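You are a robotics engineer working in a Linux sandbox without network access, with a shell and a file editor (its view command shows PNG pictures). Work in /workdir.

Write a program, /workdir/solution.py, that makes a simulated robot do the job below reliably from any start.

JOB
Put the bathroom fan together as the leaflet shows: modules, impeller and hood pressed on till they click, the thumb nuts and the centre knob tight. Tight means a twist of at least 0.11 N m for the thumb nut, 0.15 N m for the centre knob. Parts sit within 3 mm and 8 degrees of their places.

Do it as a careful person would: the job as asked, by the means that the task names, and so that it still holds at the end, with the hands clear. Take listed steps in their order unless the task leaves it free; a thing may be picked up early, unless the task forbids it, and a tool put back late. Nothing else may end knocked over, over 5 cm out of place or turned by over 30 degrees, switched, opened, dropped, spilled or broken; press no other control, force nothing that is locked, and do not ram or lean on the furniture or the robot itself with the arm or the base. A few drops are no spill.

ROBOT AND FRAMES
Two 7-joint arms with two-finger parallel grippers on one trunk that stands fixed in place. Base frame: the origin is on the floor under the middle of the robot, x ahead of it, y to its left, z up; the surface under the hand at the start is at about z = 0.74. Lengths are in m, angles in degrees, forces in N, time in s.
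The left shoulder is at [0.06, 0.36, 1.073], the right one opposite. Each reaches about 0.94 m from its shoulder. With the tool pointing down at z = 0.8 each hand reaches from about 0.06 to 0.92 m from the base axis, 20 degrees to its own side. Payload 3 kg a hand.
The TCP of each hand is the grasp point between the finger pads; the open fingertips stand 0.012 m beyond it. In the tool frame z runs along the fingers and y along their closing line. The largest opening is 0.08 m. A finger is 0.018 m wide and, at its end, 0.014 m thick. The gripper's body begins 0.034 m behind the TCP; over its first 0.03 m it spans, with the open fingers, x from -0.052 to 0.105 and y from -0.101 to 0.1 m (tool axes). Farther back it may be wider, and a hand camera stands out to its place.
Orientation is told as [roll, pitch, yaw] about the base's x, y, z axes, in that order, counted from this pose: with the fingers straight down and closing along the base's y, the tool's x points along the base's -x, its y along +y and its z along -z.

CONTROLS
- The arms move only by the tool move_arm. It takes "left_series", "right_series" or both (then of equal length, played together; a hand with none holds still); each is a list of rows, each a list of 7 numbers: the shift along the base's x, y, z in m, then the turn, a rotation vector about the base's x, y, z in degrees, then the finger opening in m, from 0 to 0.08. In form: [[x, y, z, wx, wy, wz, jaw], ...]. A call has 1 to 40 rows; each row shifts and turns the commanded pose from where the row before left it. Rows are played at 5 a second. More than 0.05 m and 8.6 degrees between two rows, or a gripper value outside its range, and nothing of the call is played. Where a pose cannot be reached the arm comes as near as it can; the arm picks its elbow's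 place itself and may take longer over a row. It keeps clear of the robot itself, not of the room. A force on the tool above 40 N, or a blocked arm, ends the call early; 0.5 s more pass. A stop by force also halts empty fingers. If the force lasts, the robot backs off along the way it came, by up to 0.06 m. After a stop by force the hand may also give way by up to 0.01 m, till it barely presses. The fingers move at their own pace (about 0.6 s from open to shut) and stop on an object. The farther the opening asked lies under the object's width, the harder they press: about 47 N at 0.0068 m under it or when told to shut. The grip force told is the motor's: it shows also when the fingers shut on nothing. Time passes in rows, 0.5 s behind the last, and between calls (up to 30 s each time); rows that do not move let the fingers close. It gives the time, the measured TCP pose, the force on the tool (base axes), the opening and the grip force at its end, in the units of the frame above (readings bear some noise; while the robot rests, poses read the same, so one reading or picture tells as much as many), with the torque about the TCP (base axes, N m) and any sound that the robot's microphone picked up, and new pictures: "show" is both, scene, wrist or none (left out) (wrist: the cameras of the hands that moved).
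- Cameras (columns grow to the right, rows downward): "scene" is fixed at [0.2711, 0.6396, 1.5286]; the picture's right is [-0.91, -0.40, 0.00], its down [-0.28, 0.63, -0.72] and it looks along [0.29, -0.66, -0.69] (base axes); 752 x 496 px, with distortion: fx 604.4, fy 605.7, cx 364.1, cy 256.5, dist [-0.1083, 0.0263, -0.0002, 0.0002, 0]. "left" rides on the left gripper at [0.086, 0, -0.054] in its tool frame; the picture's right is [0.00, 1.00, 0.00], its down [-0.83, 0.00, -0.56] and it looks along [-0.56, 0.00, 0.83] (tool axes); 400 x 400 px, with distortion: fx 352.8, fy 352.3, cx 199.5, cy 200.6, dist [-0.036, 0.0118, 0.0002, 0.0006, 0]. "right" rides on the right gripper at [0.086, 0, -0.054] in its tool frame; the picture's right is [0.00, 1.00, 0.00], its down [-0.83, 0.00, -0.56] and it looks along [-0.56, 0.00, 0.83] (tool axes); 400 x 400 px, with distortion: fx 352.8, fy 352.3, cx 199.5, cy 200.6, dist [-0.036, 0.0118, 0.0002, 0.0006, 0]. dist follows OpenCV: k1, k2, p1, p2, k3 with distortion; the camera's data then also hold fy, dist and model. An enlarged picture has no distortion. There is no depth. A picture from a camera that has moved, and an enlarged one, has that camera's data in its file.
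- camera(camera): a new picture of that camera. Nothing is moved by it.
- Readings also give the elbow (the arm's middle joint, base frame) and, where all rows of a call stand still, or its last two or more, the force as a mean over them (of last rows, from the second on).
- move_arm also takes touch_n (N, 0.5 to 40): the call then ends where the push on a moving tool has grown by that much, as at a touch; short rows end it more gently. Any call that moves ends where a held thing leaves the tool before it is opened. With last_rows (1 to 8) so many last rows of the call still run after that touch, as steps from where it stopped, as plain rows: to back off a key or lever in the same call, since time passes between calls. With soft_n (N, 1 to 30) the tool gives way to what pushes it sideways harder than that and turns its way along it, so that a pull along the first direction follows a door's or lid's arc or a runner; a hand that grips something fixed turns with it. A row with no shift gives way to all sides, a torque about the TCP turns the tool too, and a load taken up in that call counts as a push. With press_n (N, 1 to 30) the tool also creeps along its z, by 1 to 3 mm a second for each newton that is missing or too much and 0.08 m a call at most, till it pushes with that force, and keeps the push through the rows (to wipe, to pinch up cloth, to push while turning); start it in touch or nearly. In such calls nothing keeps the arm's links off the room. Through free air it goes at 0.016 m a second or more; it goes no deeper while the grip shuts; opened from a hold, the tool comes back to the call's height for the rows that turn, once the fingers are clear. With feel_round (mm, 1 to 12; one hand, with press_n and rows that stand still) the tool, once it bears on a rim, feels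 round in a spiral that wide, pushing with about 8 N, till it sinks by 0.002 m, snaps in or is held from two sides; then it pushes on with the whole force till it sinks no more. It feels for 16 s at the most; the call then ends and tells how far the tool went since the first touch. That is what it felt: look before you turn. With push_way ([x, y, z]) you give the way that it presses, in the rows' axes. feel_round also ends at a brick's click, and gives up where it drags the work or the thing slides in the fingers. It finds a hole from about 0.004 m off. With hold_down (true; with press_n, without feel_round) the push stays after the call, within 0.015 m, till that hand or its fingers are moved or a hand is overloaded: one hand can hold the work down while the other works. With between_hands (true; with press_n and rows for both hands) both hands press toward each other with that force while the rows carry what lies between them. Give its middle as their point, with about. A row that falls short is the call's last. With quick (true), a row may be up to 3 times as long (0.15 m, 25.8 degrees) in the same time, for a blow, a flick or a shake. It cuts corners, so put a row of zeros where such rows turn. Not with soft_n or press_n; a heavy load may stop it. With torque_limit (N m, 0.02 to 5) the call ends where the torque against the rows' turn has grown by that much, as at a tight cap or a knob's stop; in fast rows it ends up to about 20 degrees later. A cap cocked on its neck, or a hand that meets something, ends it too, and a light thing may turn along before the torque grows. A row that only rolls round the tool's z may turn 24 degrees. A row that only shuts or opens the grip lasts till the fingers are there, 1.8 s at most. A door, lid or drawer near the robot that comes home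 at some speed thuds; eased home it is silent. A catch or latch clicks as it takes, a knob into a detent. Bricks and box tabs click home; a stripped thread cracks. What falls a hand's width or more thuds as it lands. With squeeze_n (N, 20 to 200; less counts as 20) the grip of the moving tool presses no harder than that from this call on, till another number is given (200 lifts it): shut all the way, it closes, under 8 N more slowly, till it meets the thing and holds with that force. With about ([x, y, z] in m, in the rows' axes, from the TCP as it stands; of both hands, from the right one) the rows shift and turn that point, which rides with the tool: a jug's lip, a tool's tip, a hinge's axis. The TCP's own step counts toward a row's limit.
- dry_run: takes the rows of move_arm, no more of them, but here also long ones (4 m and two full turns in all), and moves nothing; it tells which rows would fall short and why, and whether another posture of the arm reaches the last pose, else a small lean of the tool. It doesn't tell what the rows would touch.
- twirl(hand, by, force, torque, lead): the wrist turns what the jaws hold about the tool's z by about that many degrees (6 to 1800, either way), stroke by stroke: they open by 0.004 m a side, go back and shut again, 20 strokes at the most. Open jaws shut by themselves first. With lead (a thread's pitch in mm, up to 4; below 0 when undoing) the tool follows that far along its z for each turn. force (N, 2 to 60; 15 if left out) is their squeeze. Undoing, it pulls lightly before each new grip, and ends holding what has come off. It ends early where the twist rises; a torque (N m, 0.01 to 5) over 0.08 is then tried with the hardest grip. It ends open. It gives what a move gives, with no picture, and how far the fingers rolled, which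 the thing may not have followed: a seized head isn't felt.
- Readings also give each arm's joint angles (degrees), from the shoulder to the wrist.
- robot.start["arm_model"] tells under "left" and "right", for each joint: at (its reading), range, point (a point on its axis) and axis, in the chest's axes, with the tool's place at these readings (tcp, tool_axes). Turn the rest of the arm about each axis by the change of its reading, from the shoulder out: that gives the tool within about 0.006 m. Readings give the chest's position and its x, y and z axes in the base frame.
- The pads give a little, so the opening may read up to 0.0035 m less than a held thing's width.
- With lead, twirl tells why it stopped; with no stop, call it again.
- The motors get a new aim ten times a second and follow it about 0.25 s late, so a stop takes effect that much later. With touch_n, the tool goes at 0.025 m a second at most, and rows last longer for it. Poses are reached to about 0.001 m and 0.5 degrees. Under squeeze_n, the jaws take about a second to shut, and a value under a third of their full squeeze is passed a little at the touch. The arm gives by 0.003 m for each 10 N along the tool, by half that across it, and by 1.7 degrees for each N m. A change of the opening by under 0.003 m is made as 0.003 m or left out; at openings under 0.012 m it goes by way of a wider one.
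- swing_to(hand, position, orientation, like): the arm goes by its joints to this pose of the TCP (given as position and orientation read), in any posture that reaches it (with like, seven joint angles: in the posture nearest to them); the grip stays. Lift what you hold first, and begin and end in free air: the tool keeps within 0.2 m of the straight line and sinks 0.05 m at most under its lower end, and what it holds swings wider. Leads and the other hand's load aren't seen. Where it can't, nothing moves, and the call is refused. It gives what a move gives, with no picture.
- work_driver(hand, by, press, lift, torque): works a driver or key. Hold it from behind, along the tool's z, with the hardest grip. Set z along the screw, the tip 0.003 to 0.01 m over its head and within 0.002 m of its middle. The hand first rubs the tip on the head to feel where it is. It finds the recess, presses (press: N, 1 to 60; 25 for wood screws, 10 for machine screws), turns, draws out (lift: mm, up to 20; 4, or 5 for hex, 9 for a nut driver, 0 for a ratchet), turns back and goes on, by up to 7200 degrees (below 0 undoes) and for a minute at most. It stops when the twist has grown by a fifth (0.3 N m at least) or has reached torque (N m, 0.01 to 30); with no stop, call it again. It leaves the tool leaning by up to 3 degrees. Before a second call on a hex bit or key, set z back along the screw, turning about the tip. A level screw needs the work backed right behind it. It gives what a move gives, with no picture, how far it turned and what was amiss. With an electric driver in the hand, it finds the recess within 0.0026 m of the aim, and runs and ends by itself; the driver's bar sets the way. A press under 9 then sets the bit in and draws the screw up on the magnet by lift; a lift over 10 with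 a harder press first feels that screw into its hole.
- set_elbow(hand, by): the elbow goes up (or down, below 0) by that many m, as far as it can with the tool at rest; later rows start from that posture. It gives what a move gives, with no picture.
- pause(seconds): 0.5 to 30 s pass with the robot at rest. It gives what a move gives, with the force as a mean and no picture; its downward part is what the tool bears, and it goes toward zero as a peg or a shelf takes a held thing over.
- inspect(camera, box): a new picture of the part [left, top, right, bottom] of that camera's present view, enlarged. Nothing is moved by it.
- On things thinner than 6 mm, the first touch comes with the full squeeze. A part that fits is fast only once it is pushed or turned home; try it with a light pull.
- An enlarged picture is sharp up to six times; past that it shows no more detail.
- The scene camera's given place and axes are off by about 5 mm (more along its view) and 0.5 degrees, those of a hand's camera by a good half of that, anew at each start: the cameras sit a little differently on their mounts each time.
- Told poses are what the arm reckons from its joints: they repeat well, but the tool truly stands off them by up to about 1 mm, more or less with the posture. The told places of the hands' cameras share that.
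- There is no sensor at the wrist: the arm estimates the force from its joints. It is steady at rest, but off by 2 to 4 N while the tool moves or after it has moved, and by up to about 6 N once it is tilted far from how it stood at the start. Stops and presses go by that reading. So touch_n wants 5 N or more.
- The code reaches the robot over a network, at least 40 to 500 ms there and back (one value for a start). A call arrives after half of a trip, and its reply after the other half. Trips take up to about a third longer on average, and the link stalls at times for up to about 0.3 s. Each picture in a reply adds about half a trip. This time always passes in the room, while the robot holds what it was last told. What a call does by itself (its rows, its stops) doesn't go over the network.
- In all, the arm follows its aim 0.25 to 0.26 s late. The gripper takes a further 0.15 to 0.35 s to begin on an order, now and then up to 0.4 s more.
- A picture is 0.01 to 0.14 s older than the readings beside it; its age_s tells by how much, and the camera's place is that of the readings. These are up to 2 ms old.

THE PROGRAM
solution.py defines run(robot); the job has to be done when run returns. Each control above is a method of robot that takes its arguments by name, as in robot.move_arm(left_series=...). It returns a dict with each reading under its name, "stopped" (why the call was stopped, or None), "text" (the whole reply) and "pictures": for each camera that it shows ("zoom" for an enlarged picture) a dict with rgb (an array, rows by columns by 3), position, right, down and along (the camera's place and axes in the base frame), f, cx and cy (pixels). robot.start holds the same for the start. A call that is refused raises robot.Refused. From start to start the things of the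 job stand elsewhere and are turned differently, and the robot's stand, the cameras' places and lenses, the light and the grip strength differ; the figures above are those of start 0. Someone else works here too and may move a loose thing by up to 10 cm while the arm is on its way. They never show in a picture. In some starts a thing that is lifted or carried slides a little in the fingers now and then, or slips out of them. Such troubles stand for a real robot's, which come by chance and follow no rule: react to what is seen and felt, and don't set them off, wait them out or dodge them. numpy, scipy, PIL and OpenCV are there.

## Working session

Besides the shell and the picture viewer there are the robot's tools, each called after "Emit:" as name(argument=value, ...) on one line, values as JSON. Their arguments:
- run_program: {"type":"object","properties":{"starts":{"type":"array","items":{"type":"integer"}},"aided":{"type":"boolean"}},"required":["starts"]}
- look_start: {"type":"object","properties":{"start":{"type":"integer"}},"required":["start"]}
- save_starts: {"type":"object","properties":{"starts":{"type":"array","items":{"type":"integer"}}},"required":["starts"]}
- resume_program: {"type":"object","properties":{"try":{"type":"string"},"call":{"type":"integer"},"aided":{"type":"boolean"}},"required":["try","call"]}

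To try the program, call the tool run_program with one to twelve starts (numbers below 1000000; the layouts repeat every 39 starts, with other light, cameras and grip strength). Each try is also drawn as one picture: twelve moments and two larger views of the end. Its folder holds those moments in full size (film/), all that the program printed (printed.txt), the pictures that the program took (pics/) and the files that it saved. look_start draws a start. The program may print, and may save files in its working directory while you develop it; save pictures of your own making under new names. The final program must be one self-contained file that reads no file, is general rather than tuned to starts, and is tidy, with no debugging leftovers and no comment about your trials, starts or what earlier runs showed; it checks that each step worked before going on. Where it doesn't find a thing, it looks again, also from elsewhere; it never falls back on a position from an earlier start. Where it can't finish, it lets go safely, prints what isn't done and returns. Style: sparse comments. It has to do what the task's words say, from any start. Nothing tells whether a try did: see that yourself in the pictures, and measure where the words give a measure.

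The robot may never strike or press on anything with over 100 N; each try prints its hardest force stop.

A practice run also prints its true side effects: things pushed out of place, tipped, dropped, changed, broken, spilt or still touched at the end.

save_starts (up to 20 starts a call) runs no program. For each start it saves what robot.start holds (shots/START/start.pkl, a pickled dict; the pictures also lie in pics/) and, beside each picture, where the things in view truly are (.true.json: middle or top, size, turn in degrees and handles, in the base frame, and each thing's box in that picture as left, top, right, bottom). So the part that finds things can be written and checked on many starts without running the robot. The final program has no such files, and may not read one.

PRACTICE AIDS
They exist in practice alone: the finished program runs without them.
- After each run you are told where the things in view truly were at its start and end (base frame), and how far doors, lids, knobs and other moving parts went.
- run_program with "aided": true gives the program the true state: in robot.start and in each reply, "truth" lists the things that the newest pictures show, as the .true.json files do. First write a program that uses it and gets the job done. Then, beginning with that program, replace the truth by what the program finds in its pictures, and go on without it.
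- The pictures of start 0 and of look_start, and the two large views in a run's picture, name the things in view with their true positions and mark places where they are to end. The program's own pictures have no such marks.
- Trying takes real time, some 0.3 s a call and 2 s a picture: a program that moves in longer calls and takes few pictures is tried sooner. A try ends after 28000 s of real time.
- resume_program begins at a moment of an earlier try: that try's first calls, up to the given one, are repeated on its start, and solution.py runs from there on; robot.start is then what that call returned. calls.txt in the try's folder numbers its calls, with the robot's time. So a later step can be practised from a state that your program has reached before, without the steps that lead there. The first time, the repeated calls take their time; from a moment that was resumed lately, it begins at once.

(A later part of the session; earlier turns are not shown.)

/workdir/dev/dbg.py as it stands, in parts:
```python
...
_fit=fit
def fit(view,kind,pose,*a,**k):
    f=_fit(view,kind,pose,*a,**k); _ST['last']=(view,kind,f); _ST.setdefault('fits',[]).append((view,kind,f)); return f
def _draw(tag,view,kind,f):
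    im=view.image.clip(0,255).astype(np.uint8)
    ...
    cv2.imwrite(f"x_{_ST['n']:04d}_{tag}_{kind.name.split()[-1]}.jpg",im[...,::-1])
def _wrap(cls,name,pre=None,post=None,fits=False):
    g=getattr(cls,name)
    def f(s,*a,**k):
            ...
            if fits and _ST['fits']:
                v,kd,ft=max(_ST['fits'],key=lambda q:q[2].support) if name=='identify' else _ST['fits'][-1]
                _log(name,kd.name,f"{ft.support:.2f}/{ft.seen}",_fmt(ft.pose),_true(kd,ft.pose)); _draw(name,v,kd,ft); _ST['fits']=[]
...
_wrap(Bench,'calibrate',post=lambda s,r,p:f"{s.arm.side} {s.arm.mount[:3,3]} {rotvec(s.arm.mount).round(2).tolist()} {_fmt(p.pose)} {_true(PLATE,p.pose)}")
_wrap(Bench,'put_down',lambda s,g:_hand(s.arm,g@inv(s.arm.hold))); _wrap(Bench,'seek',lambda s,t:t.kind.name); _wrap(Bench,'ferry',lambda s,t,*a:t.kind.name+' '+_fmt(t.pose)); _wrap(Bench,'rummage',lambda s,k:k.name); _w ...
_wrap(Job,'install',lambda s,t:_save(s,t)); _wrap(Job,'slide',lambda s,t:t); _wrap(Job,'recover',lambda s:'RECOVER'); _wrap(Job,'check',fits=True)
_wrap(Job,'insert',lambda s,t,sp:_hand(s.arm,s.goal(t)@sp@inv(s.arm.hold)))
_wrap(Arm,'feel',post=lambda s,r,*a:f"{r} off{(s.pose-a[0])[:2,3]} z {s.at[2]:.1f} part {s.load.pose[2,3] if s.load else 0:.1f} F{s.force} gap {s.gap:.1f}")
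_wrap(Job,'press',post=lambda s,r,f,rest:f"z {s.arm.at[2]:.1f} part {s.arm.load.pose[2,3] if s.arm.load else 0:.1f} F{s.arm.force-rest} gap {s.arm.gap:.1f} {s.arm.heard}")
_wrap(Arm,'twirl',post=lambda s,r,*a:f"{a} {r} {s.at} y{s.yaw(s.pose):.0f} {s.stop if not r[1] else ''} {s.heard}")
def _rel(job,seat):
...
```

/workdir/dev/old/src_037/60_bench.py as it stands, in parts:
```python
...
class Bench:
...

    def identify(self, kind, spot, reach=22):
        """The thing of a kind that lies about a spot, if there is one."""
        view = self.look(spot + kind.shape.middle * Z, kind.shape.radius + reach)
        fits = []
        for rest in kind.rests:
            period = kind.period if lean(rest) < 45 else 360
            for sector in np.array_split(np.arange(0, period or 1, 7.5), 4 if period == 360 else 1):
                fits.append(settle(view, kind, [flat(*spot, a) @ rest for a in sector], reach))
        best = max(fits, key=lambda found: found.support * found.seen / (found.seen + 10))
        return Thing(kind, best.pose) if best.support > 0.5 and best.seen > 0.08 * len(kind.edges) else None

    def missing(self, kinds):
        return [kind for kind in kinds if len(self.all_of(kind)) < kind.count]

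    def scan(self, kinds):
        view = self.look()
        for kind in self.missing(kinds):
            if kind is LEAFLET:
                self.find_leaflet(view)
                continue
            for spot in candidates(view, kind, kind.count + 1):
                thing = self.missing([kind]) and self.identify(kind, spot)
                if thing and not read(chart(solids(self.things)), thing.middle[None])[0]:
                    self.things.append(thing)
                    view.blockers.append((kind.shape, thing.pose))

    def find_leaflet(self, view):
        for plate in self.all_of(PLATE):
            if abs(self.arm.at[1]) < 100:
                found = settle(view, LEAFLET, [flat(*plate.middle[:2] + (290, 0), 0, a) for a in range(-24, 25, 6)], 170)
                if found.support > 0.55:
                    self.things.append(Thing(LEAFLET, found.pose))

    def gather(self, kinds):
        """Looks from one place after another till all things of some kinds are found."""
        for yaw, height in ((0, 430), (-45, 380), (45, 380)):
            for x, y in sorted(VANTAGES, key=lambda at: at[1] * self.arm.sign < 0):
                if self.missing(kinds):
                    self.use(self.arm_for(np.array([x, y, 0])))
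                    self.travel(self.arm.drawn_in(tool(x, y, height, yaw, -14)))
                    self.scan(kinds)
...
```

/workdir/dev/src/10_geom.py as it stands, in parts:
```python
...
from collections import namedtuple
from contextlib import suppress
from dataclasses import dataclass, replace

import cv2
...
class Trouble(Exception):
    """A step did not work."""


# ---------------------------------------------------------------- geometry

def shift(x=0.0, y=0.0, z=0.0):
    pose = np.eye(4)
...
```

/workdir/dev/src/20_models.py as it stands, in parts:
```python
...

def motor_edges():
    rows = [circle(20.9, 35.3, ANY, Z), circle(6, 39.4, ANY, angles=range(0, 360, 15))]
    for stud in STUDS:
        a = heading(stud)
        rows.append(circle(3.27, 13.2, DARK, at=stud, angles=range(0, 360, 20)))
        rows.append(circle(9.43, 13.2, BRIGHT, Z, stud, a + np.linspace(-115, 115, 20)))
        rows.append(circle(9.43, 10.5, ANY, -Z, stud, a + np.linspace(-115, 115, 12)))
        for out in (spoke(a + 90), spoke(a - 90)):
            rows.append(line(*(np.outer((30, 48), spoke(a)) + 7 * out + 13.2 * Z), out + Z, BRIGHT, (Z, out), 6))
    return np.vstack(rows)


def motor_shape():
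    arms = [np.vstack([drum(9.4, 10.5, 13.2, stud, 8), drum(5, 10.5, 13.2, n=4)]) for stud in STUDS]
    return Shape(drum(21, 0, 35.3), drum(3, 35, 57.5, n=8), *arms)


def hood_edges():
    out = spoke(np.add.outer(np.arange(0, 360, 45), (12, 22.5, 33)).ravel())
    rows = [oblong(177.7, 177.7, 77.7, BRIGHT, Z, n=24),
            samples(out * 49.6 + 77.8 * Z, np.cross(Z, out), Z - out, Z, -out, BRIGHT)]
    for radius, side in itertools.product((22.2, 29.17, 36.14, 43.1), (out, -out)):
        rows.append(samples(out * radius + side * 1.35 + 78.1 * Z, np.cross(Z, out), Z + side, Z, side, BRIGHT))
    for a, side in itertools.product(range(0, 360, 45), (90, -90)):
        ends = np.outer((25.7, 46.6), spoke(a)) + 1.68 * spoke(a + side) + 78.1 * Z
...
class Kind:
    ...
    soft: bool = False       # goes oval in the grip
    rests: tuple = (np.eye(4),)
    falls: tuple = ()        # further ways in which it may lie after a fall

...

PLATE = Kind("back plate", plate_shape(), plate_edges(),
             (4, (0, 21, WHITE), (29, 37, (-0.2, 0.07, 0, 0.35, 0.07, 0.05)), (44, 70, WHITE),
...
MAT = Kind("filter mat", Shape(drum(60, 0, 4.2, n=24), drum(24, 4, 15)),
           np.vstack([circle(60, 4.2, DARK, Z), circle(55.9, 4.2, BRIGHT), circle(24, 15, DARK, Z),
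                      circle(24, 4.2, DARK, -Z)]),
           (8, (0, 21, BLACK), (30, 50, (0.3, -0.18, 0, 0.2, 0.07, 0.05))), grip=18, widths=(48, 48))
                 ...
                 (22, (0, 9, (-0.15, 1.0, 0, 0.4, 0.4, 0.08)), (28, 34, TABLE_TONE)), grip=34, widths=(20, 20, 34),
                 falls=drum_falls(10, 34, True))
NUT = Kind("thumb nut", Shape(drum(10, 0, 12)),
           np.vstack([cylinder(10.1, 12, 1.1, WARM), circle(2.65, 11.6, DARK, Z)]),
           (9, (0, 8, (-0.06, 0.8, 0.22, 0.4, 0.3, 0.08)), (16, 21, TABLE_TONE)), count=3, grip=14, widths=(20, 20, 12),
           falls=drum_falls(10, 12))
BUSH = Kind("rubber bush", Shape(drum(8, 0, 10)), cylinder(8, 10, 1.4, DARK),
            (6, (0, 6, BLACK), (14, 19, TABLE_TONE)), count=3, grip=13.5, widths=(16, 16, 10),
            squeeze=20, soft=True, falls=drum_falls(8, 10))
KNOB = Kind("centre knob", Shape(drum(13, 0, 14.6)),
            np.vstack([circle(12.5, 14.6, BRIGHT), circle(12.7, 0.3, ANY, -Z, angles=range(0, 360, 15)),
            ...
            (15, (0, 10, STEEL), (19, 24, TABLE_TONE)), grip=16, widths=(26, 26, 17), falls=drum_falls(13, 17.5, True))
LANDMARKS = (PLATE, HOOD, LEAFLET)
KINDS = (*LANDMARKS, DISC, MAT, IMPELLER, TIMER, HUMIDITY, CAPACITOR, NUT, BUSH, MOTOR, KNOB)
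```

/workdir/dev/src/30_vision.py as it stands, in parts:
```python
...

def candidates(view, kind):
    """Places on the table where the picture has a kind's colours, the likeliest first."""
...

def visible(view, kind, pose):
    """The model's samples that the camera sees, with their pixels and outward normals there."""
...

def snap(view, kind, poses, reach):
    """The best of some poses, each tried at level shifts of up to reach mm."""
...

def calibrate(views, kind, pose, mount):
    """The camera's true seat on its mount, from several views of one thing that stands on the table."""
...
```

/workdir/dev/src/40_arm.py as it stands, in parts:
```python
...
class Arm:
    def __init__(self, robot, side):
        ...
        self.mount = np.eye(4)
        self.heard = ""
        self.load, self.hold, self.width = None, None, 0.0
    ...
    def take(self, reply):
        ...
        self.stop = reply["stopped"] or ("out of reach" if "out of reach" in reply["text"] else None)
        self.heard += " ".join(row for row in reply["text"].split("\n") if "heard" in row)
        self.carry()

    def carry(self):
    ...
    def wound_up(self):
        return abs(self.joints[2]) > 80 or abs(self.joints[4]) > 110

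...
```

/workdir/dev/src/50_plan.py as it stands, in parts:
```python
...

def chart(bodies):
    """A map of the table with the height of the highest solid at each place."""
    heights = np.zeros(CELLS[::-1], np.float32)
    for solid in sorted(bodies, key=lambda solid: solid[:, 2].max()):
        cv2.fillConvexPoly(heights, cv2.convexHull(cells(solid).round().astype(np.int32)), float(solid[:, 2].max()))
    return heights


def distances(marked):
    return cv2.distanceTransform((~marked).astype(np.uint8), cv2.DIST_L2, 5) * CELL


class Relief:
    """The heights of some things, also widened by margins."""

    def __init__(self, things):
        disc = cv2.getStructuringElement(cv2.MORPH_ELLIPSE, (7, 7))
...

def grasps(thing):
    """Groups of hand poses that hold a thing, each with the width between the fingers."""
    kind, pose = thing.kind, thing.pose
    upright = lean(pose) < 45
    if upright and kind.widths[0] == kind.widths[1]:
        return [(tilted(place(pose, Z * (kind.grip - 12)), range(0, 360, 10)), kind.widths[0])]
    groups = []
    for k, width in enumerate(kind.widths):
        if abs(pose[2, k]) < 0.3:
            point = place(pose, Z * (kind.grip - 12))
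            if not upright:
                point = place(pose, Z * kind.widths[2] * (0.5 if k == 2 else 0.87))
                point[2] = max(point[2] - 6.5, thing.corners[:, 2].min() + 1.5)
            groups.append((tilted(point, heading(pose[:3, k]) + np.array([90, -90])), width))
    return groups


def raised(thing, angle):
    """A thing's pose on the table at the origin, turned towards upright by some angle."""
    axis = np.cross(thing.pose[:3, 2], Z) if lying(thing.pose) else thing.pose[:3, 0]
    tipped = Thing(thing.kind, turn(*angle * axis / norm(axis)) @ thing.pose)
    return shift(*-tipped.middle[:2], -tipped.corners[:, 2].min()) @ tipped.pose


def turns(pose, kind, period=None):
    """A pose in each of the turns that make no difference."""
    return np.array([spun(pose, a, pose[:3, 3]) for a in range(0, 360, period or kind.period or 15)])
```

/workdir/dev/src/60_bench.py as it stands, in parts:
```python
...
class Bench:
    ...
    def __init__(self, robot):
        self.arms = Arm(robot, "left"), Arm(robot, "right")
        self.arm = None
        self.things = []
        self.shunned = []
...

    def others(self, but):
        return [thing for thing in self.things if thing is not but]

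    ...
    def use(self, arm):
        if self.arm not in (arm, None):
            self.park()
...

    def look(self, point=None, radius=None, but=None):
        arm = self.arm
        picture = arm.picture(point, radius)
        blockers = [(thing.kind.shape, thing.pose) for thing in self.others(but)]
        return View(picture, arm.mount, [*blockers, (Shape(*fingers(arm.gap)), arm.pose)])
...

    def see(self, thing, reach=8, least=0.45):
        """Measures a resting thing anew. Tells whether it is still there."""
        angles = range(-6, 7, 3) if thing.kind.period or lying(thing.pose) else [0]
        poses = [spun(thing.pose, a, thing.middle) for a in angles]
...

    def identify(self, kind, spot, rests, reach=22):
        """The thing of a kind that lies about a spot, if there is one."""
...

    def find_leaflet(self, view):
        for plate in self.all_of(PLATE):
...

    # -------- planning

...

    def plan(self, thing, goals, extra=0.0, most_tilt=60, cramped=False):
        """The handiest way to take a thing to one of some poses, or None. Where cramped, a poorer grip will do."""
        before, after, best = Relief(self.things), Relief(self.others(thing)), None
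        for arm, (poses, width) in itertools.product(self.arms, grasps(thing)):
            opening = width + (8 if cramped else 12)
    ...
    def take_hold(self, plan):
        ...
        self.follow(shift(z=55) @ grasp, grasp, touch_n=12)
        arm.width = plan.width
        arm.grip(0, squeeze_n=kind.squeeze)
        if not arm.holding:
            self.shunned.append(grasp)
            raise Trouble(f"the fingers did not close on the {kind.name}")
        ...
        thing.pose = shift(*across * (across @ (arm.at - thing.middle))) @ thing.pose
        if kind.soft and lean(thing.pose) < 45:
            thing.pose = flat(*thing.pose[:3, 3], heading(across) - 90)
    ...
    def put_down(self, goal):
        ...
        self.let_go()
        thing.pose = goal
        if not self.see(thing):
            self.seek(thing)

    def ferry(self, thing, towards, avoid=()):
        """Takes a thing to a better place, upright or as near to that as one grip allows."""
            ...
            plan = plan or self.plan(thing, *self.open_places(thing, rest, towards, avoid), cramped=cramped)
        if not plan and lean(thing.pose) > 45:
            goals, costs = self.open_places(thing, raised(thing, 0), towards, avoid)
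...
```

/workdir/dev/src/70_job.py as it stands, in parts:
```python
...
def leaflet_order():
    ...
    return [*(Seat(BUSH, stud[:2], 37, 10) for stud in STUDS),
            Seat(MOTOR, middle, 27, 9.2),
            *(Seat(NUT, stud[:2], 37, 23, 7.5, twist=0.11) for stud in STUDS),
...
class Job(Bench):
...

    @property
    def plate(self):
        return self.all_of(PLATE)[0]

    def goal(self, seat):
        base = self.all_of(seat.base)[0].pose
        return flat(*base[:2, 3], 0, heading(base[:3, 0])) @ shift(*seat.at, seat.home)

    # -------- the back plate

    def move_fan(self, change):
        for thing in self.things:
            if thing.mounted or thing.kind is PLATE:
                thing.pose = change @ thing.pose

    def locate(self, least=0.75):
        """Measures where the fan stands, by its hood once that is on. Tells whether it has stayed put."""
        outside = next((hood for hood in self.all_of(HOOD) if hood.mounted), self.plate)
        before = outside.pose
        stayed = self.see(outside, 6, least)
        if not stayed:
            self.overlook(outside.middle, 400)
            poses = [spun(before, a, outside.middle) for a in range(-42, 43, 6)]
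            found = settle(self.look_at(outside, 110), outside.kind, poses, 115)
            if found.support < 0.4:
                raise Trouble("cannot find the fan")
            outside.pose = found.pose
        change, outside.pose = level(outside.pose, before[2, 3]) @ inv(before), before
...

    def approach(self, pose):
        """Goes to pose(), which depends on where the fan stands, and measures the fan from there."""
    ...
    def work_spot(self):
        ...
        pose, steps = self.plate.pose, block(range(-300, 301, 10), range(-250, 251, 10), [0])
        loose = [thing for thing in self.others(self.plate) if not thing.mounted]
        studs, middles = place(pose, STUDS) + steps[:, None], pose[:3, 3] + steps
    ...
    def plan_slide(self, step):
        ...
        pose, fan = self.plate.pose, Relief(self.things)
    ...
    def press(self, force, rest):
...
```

```bash
cd /workdir; cat > tmp/e.py <<'E'
exec(open('/workdir/dev/ed.py').read())
# ---- models
between(M,'def motor_edges(','def hood_edges(','''def motor_edges():
    rows = [circle(20.85, 35.7, ANY, Z), circle(6, 39.4, ANY, angles=range(0, 360, 15))]
    for stud in STUDS:
        a = heading(stud)
        rows.append(circle(3.25, 14.3, DARK, at=stud, angles=range(0, 360, 20)))
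        rows.append(circle(9.55, 14.3, ANY, Z, stud, a + np.linspace(-115, 115, 20)))
        rows.append(circle(9.55, 14.3, BRIGHT, -Z, stud, a + np.linspace(-115, 115, 12)))
        for out in (spoke(a + 90), spoke(a - 90)):
            rows.append(line(*(np.outer((30, 48), spoke(a)) + 7.05 * out + 14.3 * Z), out + Z, ANY, (Z, out), 6))
    return np.vstack(rows)


def motor_shape():
    arms = [np.vstack([drum(9.4, 11, 14.3, stud, 8), drum(5, 11, 14.3, n=4)]) for stud in STUDS]
    return Shape(drum(21, 0, 35.7), drum(3, 35, 57.5, n=8), *arms)


def knob_edges():
    return np.vstack([circle(12.5, 14.6, BRIGHT), circle(12.7, 0.3, ANY, -Z, angles=range(0, 360, 15)),
                      circle(12.6, 0, ANY, facing=-Z), circle(2.7, 0, DARK, facing=-Z, angles=range(0, 360, 15)),
                      mantle(12.9, 0.5, 12.5, ANY)])


''')
between(M,'    rests: tuple =','PLATE = Kind(','''    rest: np.ndarray = None  # how it lies on the table, if not upright
    tumbles: int = 20        # how far a fall may tip it; 90 if it is the same either way up


def module(name, tone):
    shape = Shape(block((-18, 18), (-11, 11), (8.8, 36)), block((-12, 12), (-5, 5), (0, 8.8)))
    rests = np.eye(4), shift(z=11) @ turn(x=90) @ shift(z=-22), shift(z=18) @ turn(y=90) @ shift(z=-22)
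    return Kind(name, shape, module_edges(name), (18, (0, 11, tone), (32, 38, TABLE_TONE)), 180,
                grip=33, widths=(36, 22, 36), squeeze=200, rests=rests, tumbles=180)


''')
sub(M,"    rest: np.ndarray = None  # how it lies on the table, if not upright\n","    rests: tuple = (np.eye(4),)\n")
sub(M,'''circle(60, 4.2, DARK, Z), circle(55.9, 4.2, BRIGHT), circle(24, 15, DARK, Z),
                      circle(24, 4.2, DARK, -Z)]),''','''circle(60.3, 4.7, DARK, Z), circle(56.25, 4.4, BRIGHT), circle(24.1, 14.8, DARK, Z),
                      circle(24.05, 4.2, DARK, -Z)]),''')
sub(M,''',
                 falls=drum_falls(10, 34, True))''',''',
                 tumbles=180)''')
sub(M,'falls=drum_falls(10, 12))','tumbles=90)')
sub(M,'falls=drum_falls(8, 10))','tumbles=90)')
between(M,'KNOB = Kind(','LANDMARKS','''KNOB = Kind("centre knob", Shape(drum(13, 0, 14.6)), knob_edges(), (15, (0, 10, STEEL), (19, 24, TABLE_TONE)),
            grip=16, widths=(26, 26, 17), tumbles=180)
''')
# ---- vision
between(V,'def candidates(','def visible(','''def candidates(view, kind, floor=None, exposed=True):
    """Places where the picture has a kind's colours, the likeliest first.

    With the height of a floor and a mask of its exposed part, the thing need not stand free on the table.
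    """
    free = view.uncovered()
    tones = np.log(view.image + 12) @ np.array([BRIGHT, (1, 0, -1), GREEN], np.float32).T
    half = len(free) // 2
    far = tones[half:][free[half:] > 0]
    if not len(far):
        return []
    low, high = np.percentile(far[:, 0], (10, 45))
    tones -= np.median(far[(far[:, 0] >= low) & (far[:, 0] <= high)], 0)
    z, *rings = kind.patches
    if floor is not None:
        free, z, rings = view.uncovered(floor), z + floor, [ring for ring in rings if ring[2] is not TABLE_TONE]
    pixels = view.project(GRID + z * Z)
    shown, score = sample(free, pixels) * view.shows(pixels), 1.0 * exposed
    for inner, outer, tone in rings:
        like = np.exp(-0.5 * np.sum(((tones - tone[:3]) / tone[3:]) ** 2, 2)).astype(np.float32)
        seen, alike = (ring_mean(part, inner, outer) for part in (shown, shown * sample(like, pixels)))
        score = score * np.maximum(alike, 0) / np.maximum(seen, 0.4 if floor or tone is TABLE_TONE else 0.85)
    return peaks(score ** (1 / len(rings)), 0.3, kind.shape.radius + 4, kind.count + 1)


def oddities(view, kind, floor, exposed):
    """Places on a floor where the picture has edges that nothing known accounts for."""
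    slope = np.hypot(*np.gradient(np.log(view.image + 12), axis=(0, 1))).max(2)
    busy = np.clip(slope - 0.03, 0, 0.2) * cv2.erode(view.uncovered(floor), np.ones((7, 7)))
    pixels = view.project(GRID + floor * Z)
    busy = sample(busy, pixels) * view.shows(pixels) * cv2.erode(exposed.astype(np.float32), np.ones((5, 5)))
    return peaks(ring_mean(busy, 0, kind.shape.radius), 0.006, kind.shape.radius + 10, 9)


''')
between(V,'def snap(','def calibrate(','''def merit(found):
    return (2 * found.support - 1) * found.seen / (found.seen + 40)


def agreement(view, image, kind, pose, offsets, blur):
    """How well a model's edges agree with a blurred picture at each of some shifts."""
    shown, _, normals = visible(view, kind, pose)
    if len(shown) < 8:
        return np.zeros(len(offsets))
    shown, normals = shown[::1 + len(shown) // 120], normals[::1 + len(shown) // 120, None]
    pixels = view.project(place(pose, shown[:, 0])[:, None] + offsets)
    step = sample(image, pixels - normals * blur) - sample(image, pixels + normals * blur)
    return (np.tanh(contrast(step, shown[:, 5]) / 20) * view.shows(pixels)).sum(0) / (len(shown) + 8)


def snap(view, kind, poses, reach, steps=12):
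    """The best of some poses, each tried at level shifts of up to reach mm."""
    scale = view.scale(poses[0][:3, 3])
    blur = max(1.0, reach * scale / steps)
    image = cv2.GaussianBlur(view.image, (0, 0), blur * 0.7)
    grid = np.arange(-reach, reach + 0.01, blur / scale)
    offsets = block(grid, grid, [0])
    scores = np.array([agreement(view, image, kind, pose, offsets, blur) for pose in poses])
    pose, offset = np.unravel_index(scores.argmax(), scores.shape)
    return shift(*offsets[offset]) @ poses[pose]


def settle(view, kind, poses, reach, steps=12):
    """Finds a thing that rests at its known height, within reach mm of one of some poses."""
    pose = snap(view, kind, poses, reach, steps)
    if reach > 25:
        pose = snap(view, kind, [spun(pose, a, pose[:3, 3]) for a in range(-6, 7, 2)], reach / 6)
    return fit([view], kind, pose, (5, 5, 0.05, 0, 0, 3 if kind.period or lean(pose) > 10 else 0), 2 + reach / 40)


def attitudes(kind):
    """Turns about its middle in which a thing may have come to rest after a fall."""
    step = 10 if kind.tumbles < 90 else 22.5 if kind.period else 15
    spins = np.arange(0, kind.period or 1, min(step, 700 / kind.shape.radius))
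    for tilt in np.arange(0, kind.tumbles + 1, step):
        ways = np.linspace(0, 360, max(1, round(360 * spoke(tilt)[1] / step)), endpoint=False)
        for way, spin in itertools.product(ways, spins):
            yield turn(z=way) @ turn(x=tilt) @ turn(z=spin) @ shift(*-kind.shape.middle * Z)


def tumble(views, kind, spot):
    """Finds a thing that lies anyhow about a spot, from one or several sides."""
    reach = min(30, 6 + 0.7 * kind.shape.radius)
    grid = np.linspace(-reach, reach, 19)
    box, sheet, step = block(grid, grid, grid), block(grid, grid, [0]), grid[1] - grid[0]
    poses = [shift(*spot) @ attitude for attitude in attitudes(kind)]
    scores = np.zeros((len(poses), len(box)), np.float32) - norm(box, axis=1).astype(np.float32) / reach / 50
    for view in views:
        # A shift along the line of sight changes nothing, so a sheet of shifts across it stands for the whole box.
        ahead = (spot - view.pose[:3, 3]) / norm(spot - view.pose[:3, 3])
        axes = np.linalg.svd(ahead[None])[2][::-1]
        cell = np.clip(((box @ axes[:2].T + reach) / step).round().astype(int), 0, len(grid) - 1) @ (len(grid), 1)
        blur = max(1.0, 0.8 * step * view.scale(spot))
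        image, bare = cv2.GaussianBlur(view.image, (0, 0), blur * 0.7), copy(view)
        bare.blockers = []
        for pose, score in zip(poses, scores):
            score += agreement(bare, image, kind, pose, sheet @ axes, blur)[cell]
    starts = [shift(*box[scores[k].argmax()]) @ poses[k] for k in np.argsort(-scores.max(1))[:4 * len(views)]]
    return max((fit(views, kind, pose, (4, 4, 4, 12, 12, 12), 1.5 * step) for pose in starts), key=merit)


''')
sub(G,'from contextlib import suppress\n','from contextlib import suppress\nfrom copy import copy\n')
# ---- arm
sub(A,'abs(self.joints[4]) > 110','abs(self.joints[4]) > 140')
sub(A,'''        self.heard += " ".join(row for row in reply["text"].split("\\n") if "heard" in row)
''','''        self.clicked |= bool(re.search("heard:.*(snap|click)", reply["text"]))
''')
sub(A,'self.heard = ""','self.clicked = False')
# ---- plan
sub(PL,'''    @property
    def outline(self):''','''    @property
    def stands(self):
        return lean(self.pose) < 2 and self.pose[2, 3] < 2

    @property
    def outline(self):''')
between(PL,'def chart(','def distances(','''def chart(bodies):
    """A map of the table with the height of the highest solid at each place."""
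    heights = np.zeros(CELLS[::-1], np.float32)
    for solid in bodies:
        ring = cv2.convexHull(np.clip(cells(solid).round(), 0, CELLS - 1).astype(np.int32))
        x, y, width, depth = cv2.boundingRect(ring)
        rows, columns = np.nonzero(cv2.fillConvexPoly(np.zeros((depth, width), np.uint8), ring - (x, y), 1))
        tops = np.full(len(rows), solid[:, 2].max())
        for face in np.unique(ConvexHull(solid).equations.round(3), axis=0):
            if 0.5 < face[2] < 1:
                tops = np.minimum(tops, -((np.c_[columns + x, rows + y] * CELL + CORNER) @ face[:2] + face[3]) / face[2])
        heights[rows + y, columns + x] = np.maximum(heights[rows + y, columns + x], tops)
    return heights


''')
between(PL,'def grasps(','def turns(','''def grasps(thing):
    """Groups of hand poses that hold a thing, each with the width between the fingers."""
    kind, pose = thing.kind, thing.pose
    if lean(pose) < 6 and kind.widths[0] == kind.widths[1]:
        return [(tilted(place(pose, Z * (kind.grip - 12)), range(0, 360, 10)), kind.widths[0])]
    groups = []
    for k, width in enumerate(kind.widths):
        point = place(pose, Z * (kind.grip - 12))
        if lean(pose) > 45:
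            point = place(pose, Z * kind.widths[2] * (0.5 if k == 2 else 0.87)) - 6.5 * Z
        point[2] = max(point[2], thing.corners[:, 2].min() + 1.5)
        across = np.cross(pose[:3, 2], Z) if k == 0 and kind.widths[0] == kind.widths[1] else pose[:3, k]
        if abs(across[2]) < 0.3:
            groups.append((tilted(point, heading(across) + np.array([90, -90])), width))
    return groups


def clutches(thing):
    """Groups of hand poses that get a small thing out of an awkward place, though it may turn in them."""
    groups = []
    for yaw in range(0, 180, 15):
        across = spoke(yaw + 90)
        spans = (thing.corners - thing.middle) @ across
        point = thing.middle + across * (spans.max() + spans.min()) / 2 - 3.5 * Z
        if np.ptp(spans) < 60:
            groups.append((tilted(point, (yaw, yaw + 180), range(-30, 31, 15)), np.ptp(spans)))
    return groups


def plainest(kind, pose):
    """The plainest pose for a thing that was measured to lie so."""
    middle, axis = place(pose, kind.shape.middle * Z), pose[:3, 2]
    if not kind.period:
        axis = -axis if kind.tumbles == 90 and axis @ (Z - 0.3 * X) < 0 else axis
        tipped = flat(*middle, heading(axis) + 90) @ turn(x=np.degrees(np.arccos(axis[2].clip(-1, 1))))
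        pose = tipped @ shift(*-kind.shape.middle * Z)
    if np.abs(place(pose, kind.shape.corners) - kind.shape.corners)[:, 2].max() < 2 + kind.shape.radius / 40:
        return flat(*middle[:2], 0, heading(pose[:3, 0]))
    return pose


def raised(thing, angle):
    """A thing's pose on the table at the origin, turned towards upright by some angle."""
    axis = np.cross(thing.pose[:3, 2], Z) if 10 < lean(thing.pose) < 170 else thing.pose[:3, 0]
    tipped = Thing(thing.kind, turn(*angle * axis / norm(axis)) @ thing.pose)
    return shift(*-tipped.middle[:2], -tipped.corners[:, 2].min()) @ tipped.pose


''')
sub(PL,'def turns(pose, kind, period=None):','def turns(pose, kind):')
sub(PL,'period or kind.period or 15','kind.period or 15')
# ---- bench
sub(B,'''    def others(self, but):
        return [thing for thing in self.things if thing is not but]''','''    def others(self, *but):
        return [thing for thing in self.things if thing not in but]''')
sub(B,'''    def look(self, point=None, radius=None, but=None):''','''    def look(self, point=None, radius=None, *but):''')
sub(B,'for thing in self.others(but)]','for thing in self.others(*but)]')
sub(B,'''    def see(self, thing,''','''    def walk_round(self, poses, count, swing):
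        """Goes to some of the viewpoints in turn, spread over a range of directions."""
        yaws = self.arm.yaw(poses) - self.arm.yaw(poses[0])
        for wanted in np.linspace(max(yaws.min(), -swing), min(yaws.max(), swing), count):
            yield self.travel(poses[np.argmin(np.abs(yaws - wanted) + np.arange(len(poses)) / 2)])

    def see(self, thing,''')
sub(B,'if thing.kind.period or lying(thing.pose) else [0]','if thing.kind.period or lean(thing.pose) > 10 else [0]')
between(B,'    def identify(','    def find_leaflet(','''    def identify(self, kind, spot, reach=22):
        """The thing of a kind that rests on the table about a spot, if there is one."""
        view = self.look(spot + kind.shape.middle * Z, kind.shape.radius + reach)
        fits = []
        for rest in kind.rests:
            period = 360 if lying(rest) else kind.period
            for sector in np.array_split(np.arange(0, period or 1, 7.5), 1 + period // 90):
                fits.append(settle(view, kind, [flat(*spot, a) @ rest for a in sector], reach))
        best = max(fits, key=lambda found: found.support * found.seen / (found.seen + 10))
        thing = Thing(kind, best.pose)
        return thing if self.has_room(thing) and best.support > 0.5 and best.seen > kind.least_seen else None

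    def has_room(self, thing):
        return read(chart(solids(self.things)), thing.middle[None])[0] < thing.middle[2] - 2.5

    def missing(self, kinds):
        return [kind for kind in kinds if len(self.all_of(kind)) < kind.count]

    def scan(self, kinds):
        """Looks for things that rest on the table."""
        view = self.look()
        for kind in self.missing(kinds):
            if kind is LEAFLET:
                self.find_leaflet(view)
                continue
            for spot in candidates(view, kind):
                if self.missing([kind]) and (thing := self.identify(kind, spot)):
                    self.things.append(thing)
                    view.blockers.append((kind.shape, thing.pose))

    def leads(self, kind):
        """Spots in the present view, on the table or on a flat part, where a thing may have fallen."""
        view, heights, spots = self.look(), read(chart(solids(self.things)), GRID), []
        floors = [(0.0, heights == 0)]
        for top in (solids([thing])[0] for thing in self.things if thing.kind in (PLATE, HOOD, MAT, DISC)):
            floors.append((top[:, 2].max(), (read(chart([top]), GRID) > heights - 12) & (heights > 0)))
        for floor, exposed in floors:
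            for spot in candidates(view, kind, floor, exposed) + oddities(view, kind, floor, exposed):
                spot = spot + (floor + kind.shape.middle[2]) * Z
                if all(norm(spot - other) > 8 for other in spots):
                    spots.append(spot)
        return spots

    def rummage(self, kind):
        """Looks for a thing that may lie anyhow, and examines the likeliest finds from three sides."""
        radius = kind.shape.radius
        guesses = [tumble([self.look(spot, radius + 22)], kind, spot) for spot in self.leads(kind)]
        guesses = [Thing(kind, guess.pose) for guess in sorted(guesses, key=merit, reverse=True) if merit(guess) > 0]
        for _ in range(3):
            if not guesses:
                return
            spot = guesses[0].middle
            guesses = [guess for guess in guesses if norm(guess.middle - spot) > 10]
            if thing := self.examine(kind, spot):
                return self.things.append(thing)

    def examine(self, kind, spot):
        distance = 185 + 1.4 * kind.shape.radius
        if len(self.viewpoints(spot, distance, (0,))) < 5:
            self.use(self.arm_for(spot))
        poses = self.viewpoints(spot, distance, (-15, 0, 15))
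        sights = spot + ((poses @ CAMERA)[:, None, :3, 3] - spot) * np.linspace(0.05, 0.7, 60)[:, None]
        if not len(poses) or not (clear := Relief(self.things).clearance(sights, 0) > 0).any():
            return None
        views = [self.look(spot, kind.shape.radius + 22) for _ in self.walk_round(poses[clear], 3, 70)]
        found = tumble(views, kind, spot)
        thing = Thing(kind, plainest(kind, found.pose))
        real = found.support > 0.6 and found.seen > 2 * kind.least_seen and thing.corners[:, 2].min() > -4
        return thing if real and self.has_room(thing) else None

''')
between(B,'    def gather(','    # -------- planning','''    def gather(self, kinds, fallen=False):
        """Looks from one place after another till all things of some kinds are found."""
        for yaw, height in ((0, 430), (-45, 380), (45, 380)):
            for x, y in sorted(VANTAGES, key=lambda at: at[1] * self.arm.sign < 0):
                if self.missing(kinds):
                    self.use(self.arm_for(np.array([x, y, 0])))
                    self.travel(self.arm.drawn_in(tool(x, y, height, yaw, -14)))
                    if self.arm.wound_up:
                        self.arm.unwind()
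                    if fallen:
                        self.rummage(kinds[0])
                    if self.missing(kinds):
                        self.scan(kinds)
        if self.missing(kinds):
            raise Lost("cannot find the " + ", ".join(kind.name for kind in self.missing(kinds)))

    def seek(self, thing):
        """Finds a thing that is no longer where it was."""
        self.things.remove(thing)
        for distance in (300, 400):
            if self.missing([thing.kind]):
                self.overlook(thing.middle * (1, 1, 0), distance + thing.kind.shape.radius)
                self.rummage(thing.kind)
        self.gather([thing.kind], True)

    def calibrate(self, plate):
        arm = self.arm
        views = [self.look_at(plate, 0) for _ in self.walk_round(self.viewpoints(plate.middle, 270, (0, 12)), 4, 90)]
        mount, pose, miss = calibrate(views, PLATE, plate.pose, arm.mount)
        if miss > 0.6:
            raise Trouble(f"the {arm.side} camera's views do not agree")
        arm.mount, plate.pose = mount, pose

    def survey(self):
        self.things = []
        for arm in self.arms:
            self.use(arm)
        self.gather(LANDMARKS)
        for arm in sorted(self.arms, key=lambda arm: arm is not self.arm):
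            self.use(arm)
            self.calibrate(self.all_of(PLATE)[0])
        # Before the calibration, one ring of the hood's grille may have been taken for another.
        self.things = self.others(*self.all_of(HOOD))
        with suppress(Lost):
            self.gather(KINDS)
        self.inland = distances(chart([np.vstack([thing.corners for thing in self.things])]) == 0)

''')
sub(G,'''    """A step did not work."""
''','''    """A step did not work."""


class Lost(Trouble):
    """A thing is nowhere to be seen."""
''')
sub(M,'''    tumbles: int = 20        # how far a fall may tip it; 90 if it is the same either way up
''','''    tumbles: int = 20        # how far a fall may tip it; 90 if it is the same either way up

    @property
    def least_seen(self):
        return max(20, self.shape.radius / 3)
''')
sub(B,'most_tilt=60, cramped=False):','most_tilt=60, cramped=False, holds=grasps):')
sub(B,'itertools.product(self.arms, grasps(thing))','itertools.product(self.arms, holds(thing))')
sub(B,'''        arm.width = plan.width
        arm.grip(0, squeeze_n=kind.squeeze)
''','''        arm.grip(0, squeeze_n=kind.squeeze)
        arm.width = plan.width if thing.stands else np.clip(arm.gap + 1, min(kind.widths), plan.width)
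''')
sub(B,'if kind.soft and lean(thing.pose) < 45:','if kind.soft and lean(thing.pose) < 6:')
between(B,'        thing.pose = goal\n        if not self.see','    def ferry(','''        thing.pose = goal

''')
between(B,'        if not plan and lean(thing.pose) > 45:',None,'''        if not plan and not thing.stands:
            # It is moved as it lies, to where it can be taken better.
            goals, costs = self.open_places(thing, raised(thing, 0), towards, avoid)
            holds = [(inv(thing.pose) @ pose, width) for poses, width in grasps(thing) for pose in poses]
            relief = Relief(self.others(thing))
            after = [relief.costs(arm, goals @ hold, width + 30) for hold, width in holds for arm in self.arms
                     if place(hold, BODY)[:, 2].min() > 4]
            costs += np.min([np.full(len(goals), 500), *after], 0)
            for way in (grasps, clutches):
                plan = plan or self.plan(thing, goals, costs, cramped=True, holds=way)
        if not plan:
            raise Trouble(f"the {kind.name} cannot be reached")
        if self.take_hold(plan):
            self.put_down(plan.goal)
            if not (thing.stands and self.see(thing, 8, 0.7)):
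                self.seek(thing)
''')
# ---- job
between(J,'    def move_fan(','    def approach(','''    @property
    def fan(self):
        return [thing for thing in self.things if thing.mounted or thing.kind is PLATE]

    def move_fan(self, change):
        for thing in self.fan:
            thing.pose = change @ thing.pose

    def locate(self, least=0.75):
        """Measures where the fan stands, by its hood once that is on. Tells whether the hand could stay for it."""
        outside = next((hood for hood in self.all_of(HOOD) if hood.mounted), self.plate)
        before = outside.pose
        stayed = self.see(outside, 6, least)
        if not stayed:
            self.overlook(outside.middle, 370)
        if not stayed and not self.see(outside, 12, 0.7):
            whole = replace(outside.kind, shape=Shape(*(place(inv(before), solid) for solid in solids(self.fan))))
            poses = [spun(before, a, outside.middle) for a in range(-42, 43, 3)]
            found = settle(self.look(outside.middle, 240, *self.fan), whole, poses, 115, 36)
            if found.support < 0.5:
                raise Lost("cannot find the fan")
            outside.pose = found.pose
        change, outside.pose = level(outside.pose, before[2, 3]) @ inv(before), before
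        self.move_fan(change)
        return stayed

''')
sub(J,'loose = [thing for thing in self.others(self.plate) if not thing.mounted]','loose = self.others(*self.fan)')
sub(J,'rest = Relief([thing for thing in self.others(self.plate) if not thing.mounted])','rest = Relief(self.others(*self.fan))')
sub(J,'or arm.heard:','or arm.clicked:')
between(J,'    def fetch(','    # -------- screwing','''    def fetch(self, seat):
        """Picks up a part for a seat. Gives the turn in which it is to go on."""
        for _ in range(8):
            self.gather([seat.kind], True)
            goal, loose = self.goal(seat), [thing for thing in self.all_of(seat.kind) if not thing.mounted]
            loose.sort(key=lambda thing: (thing.stands, apart(thing.middle, goal[:3, 3])))
            plans = [self.plan(thing, turns(goal, seat.kind), most_tilt=26) for thing in loose if loose[0].stands]
            if not any(plans):
                self.ferry(loose[0], goal[:3, 3])
                continue
            plan = min(filter(None, plans), key=lambda plan: plan.cost)
            if seat.kind.shape.radius > 45:
                self.use(plan.arm)
                self.overlook(goal[:3, 3], 260)
                if not self.locate():
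                    continue
            if self.take_hold(plan):
                return inv(goal) @ plan.goal
        raise Trouble(f"cannot get hold of the {seat.kind.name}")

    def insert(self, seat, spin):
        arm, thing = self.arm, self.arm.load
        bulky, gripped = seat.kind.shape.radius > 45, arm.hold

        def hand(z):
            return shift(z=z - seat.home) @ self.goal(seat) @ spin @ inv(arm.hold) @ shift(*offset)

        for misses, offset in enumerate(SEARCH):
            if bulky:
                self.travel(hand(seat.entry + 20))
            else:
                self.approach(lambda: hand(seat.entry + 20))
            if not self.see_load() and misses:
                raise Trouble(f"the {thing.kind.name} has slipped")
            self.follow(hand(seat.entry + 18))
            rest, arm.clicked = arm.force, False
            arm.feel(hand(seat.home - 4))
            if arm.clicked or thing.pose[2, 3] < seat.home + seat.play:
                break
        else:
            raise Trouble(f"the {thing.kind.name} does not go on")
        if not seat.clicks and (arm.pose @ gripped)[2, 3] > seat.entry - 1.5:
            raise Trouble(f"the {thing.kind.name} has slid too far in the fingers")
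        self.press(46 if seat.clicks else 10, rest)
        if seat.clicks and not arm.clicked:
            raise Trouble(f"the {thing.kind.name} has not clicked")
        if not seat.clicks and (not arm.holding or thing.pose[2, 3] < seat.home - 7):
            raise Trouble(f"the {thing.kind.name} has missed its seat")
        arm.load, seat.part, thing.mounted = None, thing, True
        thing.pose = level(self.goal(seat) @ spin, max(thing.pose[2, 3], seat.home))
        self.let_go()

    def sits(self, seat, above):
        """Measures a part on its seat. Tells whether it is there, and no more than so far above home."""
        self.locate()
        thing = seat.part
        found = fit([self.look_at(thing, 6)], thing.kind, thing.pose, (0.7, 0.7, 2, 0.3, 0.3, 1), 3.0)
        error = found.pose[:3, 3] - self.goal(seat)[:3, 3]
        if found.support < 0.3 or norm(error[:2]) > 3 or error[2] > above:
            return False
        thing.pose = found.pose
        return True

    def start_over(self, seat):
        thing, seat.part = seat.part, None
        thing.mounted = False
        self.seek(thing)
        raise Trouble(f"the {thing.kind.name} did not sit as it should")

    def install(self, seat):
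        if not all(other.done for other in self.seats if other.kind is NUT):
            self.make_room()
        if not seat.part:
            self.insert(seat, self.fetch(seat))
        # A part that has clicked or is on its thread is never pulled off again.
        if not self.sits(seat, seat.play) and not (seat.clicks or seat.twist):
            self.start_over(seat)
        if seat.twist:
            self.screw(seat)
        seat.done = True

''')
sub(J,'rest, arm.heard = arm.force, ""','rest, arm.clicked = arm.force, False')
between(J,'    def screw(',None,'''    def screw(self, seat):
        thing, tight = seat.part, 0
        self.use(self.arm_for(thing.middle))
        for _ in range(10):
            self.straddle(seat)
            rolled, seated = self.arm.twirl(800, 0.06)
            if self.arm.gap < self.arm.width - 2:
                self.start_over(seat)
            thing.pose = level(thing.pose, max(seat.home, thing.pose[2, 3] - PITCH * rolled / 360))
            if seated:
                self.straddle(seat)
                if self.tighten(seat) > seat.twist + 0.04:
                    tight += 1
                    if self.sits(seat, 2.5) or tight == 3:
                        return
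        raise Trouble(f"the {thing.kind.name} does not get tight")

    # -------- when something has gone wrong

    def release(self):
        """Frees the hand. What it holds is put on the table."""
        arm, thing = self.arm, self.arm.load
        if thing and arm.holding:
            self.rise(40)
            goals, costs = self.open_places(thing, np.eye(4), self.plate.middle)
            costs += Relief(self.others(thing)).costs(arm, goals @ inv(arm.hold), arm.width + 8)
            self.put_down(goals[costs.argmin()])
            return
        arm.load = None
        arm.grip(min(80, max(arm.jaw, arm.gap + 8)))
        with suppress(Trouble):
            self.rise()

    def recover(self):
        thing = self.arm.load
        self.release()
        if self.arm.wound_up:
            self.park()
        if thing:
            self.seek(thing)

    def persist(self, step):
        """Tries a step till it works, with the hand freed in between."""
        patience = 8
        while True:
            try:
                if patience < 8:
                    self.recover()
                return step()
            except (Trouble, self.arm.robot.Refused) as trouble:
                print(trouble)
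                patience -= 4 if isinstance(trouble, Lost) else 1
                if patience <= 0:
                    raise Trouble("giving up") from trouble

    def assemble(self):
        self.persist(self.survey)
        for seat in self.seats:
            self.persist(lambda: self.install(seat))

    def withdraw(self):
        """Lets go safely, whatever the state, and takes the hand away."""
        with suppress(Trouble):
            if not self.seats[-1].done:
                self.release()
        with suppress(Trouble):
            if self.arm.load:
                self.arm.feel(level(self.arm.aim, 12))
                self.let_go()
            self.park()


def run(robot):
    job = Job(robot)
    try:
        job.assemble()
    except Trouble as trouble:
        print(trouble)
    finally:
        job.withdraw()
    left = [seat.kind.name for seat in job.seats if not seat.done]
    print("not done: " + ", ".join(left) if left else "the fan is together")
''')
sub(B,'''        self.arm = None
''','''        self.arm = self.arms[0]
''')
sub(B,'if self.arm not in (arm, None):','if self.arm is not arm:')
sub(J,'Seat(MOTOR, middle, 27, 9.2)','Seat(MOTOR, middle, 27, 9)')
# ---- debugging
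sub(D,"""def fit(view,kind,pose,*a,**k):
    f=_fit(view,kind,pose,*a,**k); _ST['last']=(view,kind,f); _ST.setdefault('fits',[]).append((view,kind,f)); return f""","""def fit(views,kind,pose,*a,**k):
    f=_fit(views,kind,pose,*a,**k); _ST['last']=(views,kind,f); _ST.setdefault('fits',[]).append((views,kind,f)); return f
_tumble=tumble
def tumble(views,kind,spot):
    t0=time.process_time(); f=_tumble(views,kind,spot); _ST['fits']=[]
    _log('tumble',len(views),kind.name,spot,f"{f.support:.2f}/{f.seen}",_fmt(f.pose),_true(kind,f.pose),f"{time.process_time()-t0:.0f}s"); _draw('tumble%d'%len(views),views,kind,f)
    pickle.dump(dict(kind=kind.name,spot=spot,truth=_ST['truth'],views=[{**v.__dict__,'image':v.image.round().astype(np.uint8),'blockers':[(s.solids,p) for s,p in v.blockers]} for v in views]),open(f"tumble_{_ST['n']}.pkl",'wb'))
    return f""")
between(D,'def _draw(','def _wrap(','''def _draw(tag,views,kind,f):
    ims=[]
    for view in views:
        im=view.image.clip(0,255).astype(np.uint8); ims.append(im)
        for u in visible(view,kind,f.pose)[1]: cv2.circle(im,tuple((u*16).astype(int)),12,(255,0,0),-1,cv2.LINE_AA,4)
        cv2.putText(im,f"{_ST['n']} {tag} {f.support:.2f}/{f.seen}",(3,14),0,.5,(255,255,0),1)
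    cv2.imwrite(f"x_{_ST['n']:04d}_{tag}_{kind.name.split()[-1]}.jpg",np.hstack(ims)[...,::-1])
''')
sub(D,"if name=='identify' else","if name in('identify','see_load') else")
sub(D,"_wrap(Job,'check',fits=True)","_wrap(Job,'sits',fits=True,post=lambda s,r,*a:r); _wrap(Job,'start_over',lambda s,t:'OVER')")
sub(D,'{s.arm.heard}','{s.arm.clicked}',0)
sub(D,'{s.heard}','gap {s.gap:.1f}',0)
sub(D,"_wrap(Bench,'put_down',","_wrap(Bench,'examine',post=lambda s,r,*a:r and _fmt(r.pose)); _wrap(Bench,'put_down',")
E
python3 tmp/e.py && dev/build.sh dbg.py && sed -i 's/def gather(self,k): pass/def gather(self,k,f=0): pass\n        def see(self,*a): return True/; s/def check(self,\*a): pass/def sits(self,*a): return True/; s/self.arm.load.pose=self.goal(seat)@spin; self.arm.load=None/self.arm.load.pose=self.goal(seat)@spin; self.arm.load.mounted=True; seat.part=self.arm.load; self.arm.load=None/' tmp/plan.py && time python3 tmp/plan.py 0 1 2 3 4 5
```

```text
[ 486.82 -155.49   11.  ] yaw -82.00 lean 90.00 -> [550.  60.   0.] yaw -75.00 lean 0.00
[744.88  21.1   11.  ] yaw -174.00 lean 90.00 -> [580.  70.   0.] yaw 135.00 lean 0.00
[505.8 454.9  11. ] yaw -147.00 lean 90.00 -> [500. 460.   0.] yaw 180.00 lean 0.00
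[504.27 166.26  11.  ] yaw 151.00 lean 90.00 -> [510. 240.   0.] yaw 165.00 lean 0.00
[875.  72.   0.] yaw -131.00 lean 0.00 -> [570. 240.   0.] yaw 0.00 lean 0.00
[595.9 323.2  11. ] yaw 123.00 lean 90.00 -> [610. 330.   0.] yaw 45.00 lean 0.00
[750.86 191.98  11.  ] yaw -161.00 lean 90.00 -> [700. 260.   0.] yaw 90.00 lean 0.00
[783.44 236.88  11.  ] yaw 162.00 lean 90.00 -> [730. 250.   0.] yaw 180.00 lean 0.00
[534.39 240.66  11.  ] yaw -75.00 lean 90.00 -> [520. 220.   0.] yaw -90.00 lean 0.00
[555. -66.   0.] yaw 156.00 lean 0.00 -> [ 660. -460.    0.] yaw 120.00 lean 0.00
[572.  -4.   0.] yaw -6.00 lean 0.00 -> [ 640. -540.    0.] yaw -60.00 lean 0.00
[899. 120.   0.] yaw -19.00 lean 0.00 -> [570. 140.   0.] yaw 0.00 lean 0.00
[585.61 350.66  11.  ] yaw 75.00 lean 90.00 -> [580. 160.   0.] yaw 30.00 lean 0.00
[674.86 384.98  11.  ] yaw -161.00 lean 90.00 -> [580. 160.   0.] yaw -75.00 lean 0.00
[642.57 287.67  11.  ] yaw 11.00 lean 90.00 -> [390. 240.   0.] yaw -30.00 lean 0.00
[419.79 131.74  11.  ] yaw 107.00 lean 90.00 -> [440. 150.   0.] yaw 150.00 lean 0.00
0 6s SLIDE[-30  20]1 [humL33/125] [timL33/114]
1 3s nutL20/38 [humL33/117] [timL33/137]
2 10s [busR0/24] [nutR0/32] SLIDE[-70  40]0 [nutL40/124] [humL52/147] [timL33/147]
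3 4s SLIDE[-20  20]0 [humL33/103] [timL33/105]
4 5s SLIDE[-40   0]0 [nutL33/83] [humL52/111] [timL33/107] knoR26/31
5 4s SLIDE[ 0 20]0 [humL52/129] [timL33/104]
real	0m19.006s
user	0m32.643s
sys	0m0.887s
```

```bash
cd /workdir; cat > dev/t24.py <<'E'

_ins0=Job.insert; _RNG={}
def _insert(s,seat,spin):
    rng=_RNG.setdefault(0,np.random.default_rng(int(s.plate.middle[0]*10))); a=s.arm; thing=a.load; small=thing.kind.shape.radius<45
    if not getattr(seat,'dropped',0) and rng.random()<(0.8 if small else 0.5):
        seat.dropped=1
        hand=s.goal(seat)@spin@inv(a.hold); over=rng.random()<(.7 if small else .5)
        at=place(s.plate.pose,(*rng.uniform(-75,75,2),0)) if over and small else a.at+(hand[:3,3]-a.at)*(rng.uniform(.3,.7) if over else 0)
        pose=tool(*at[:2],150,a.yaw(hand if over else a.pose),rng.uniform(-35,25) if small else rng.uniform(-6,6))
        pose=shift(z=Relief(s.others(thing)).lift(a,pose[None])[0]+rng.uniform(0,25))@pose
        if a.stretch(pose)<STRETCH:
            s.travel(pose); _log('TEST DROP',thing.kind.name,_fmt(thing.pose)); a.grip(a.width+10); s.see_load()
    seat.dropped=1
    return _ins0(s,seat,spin)
Job.insert=_insert
E
dev/build.sh dbg.py t24.py
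```

```text
(no output)
```

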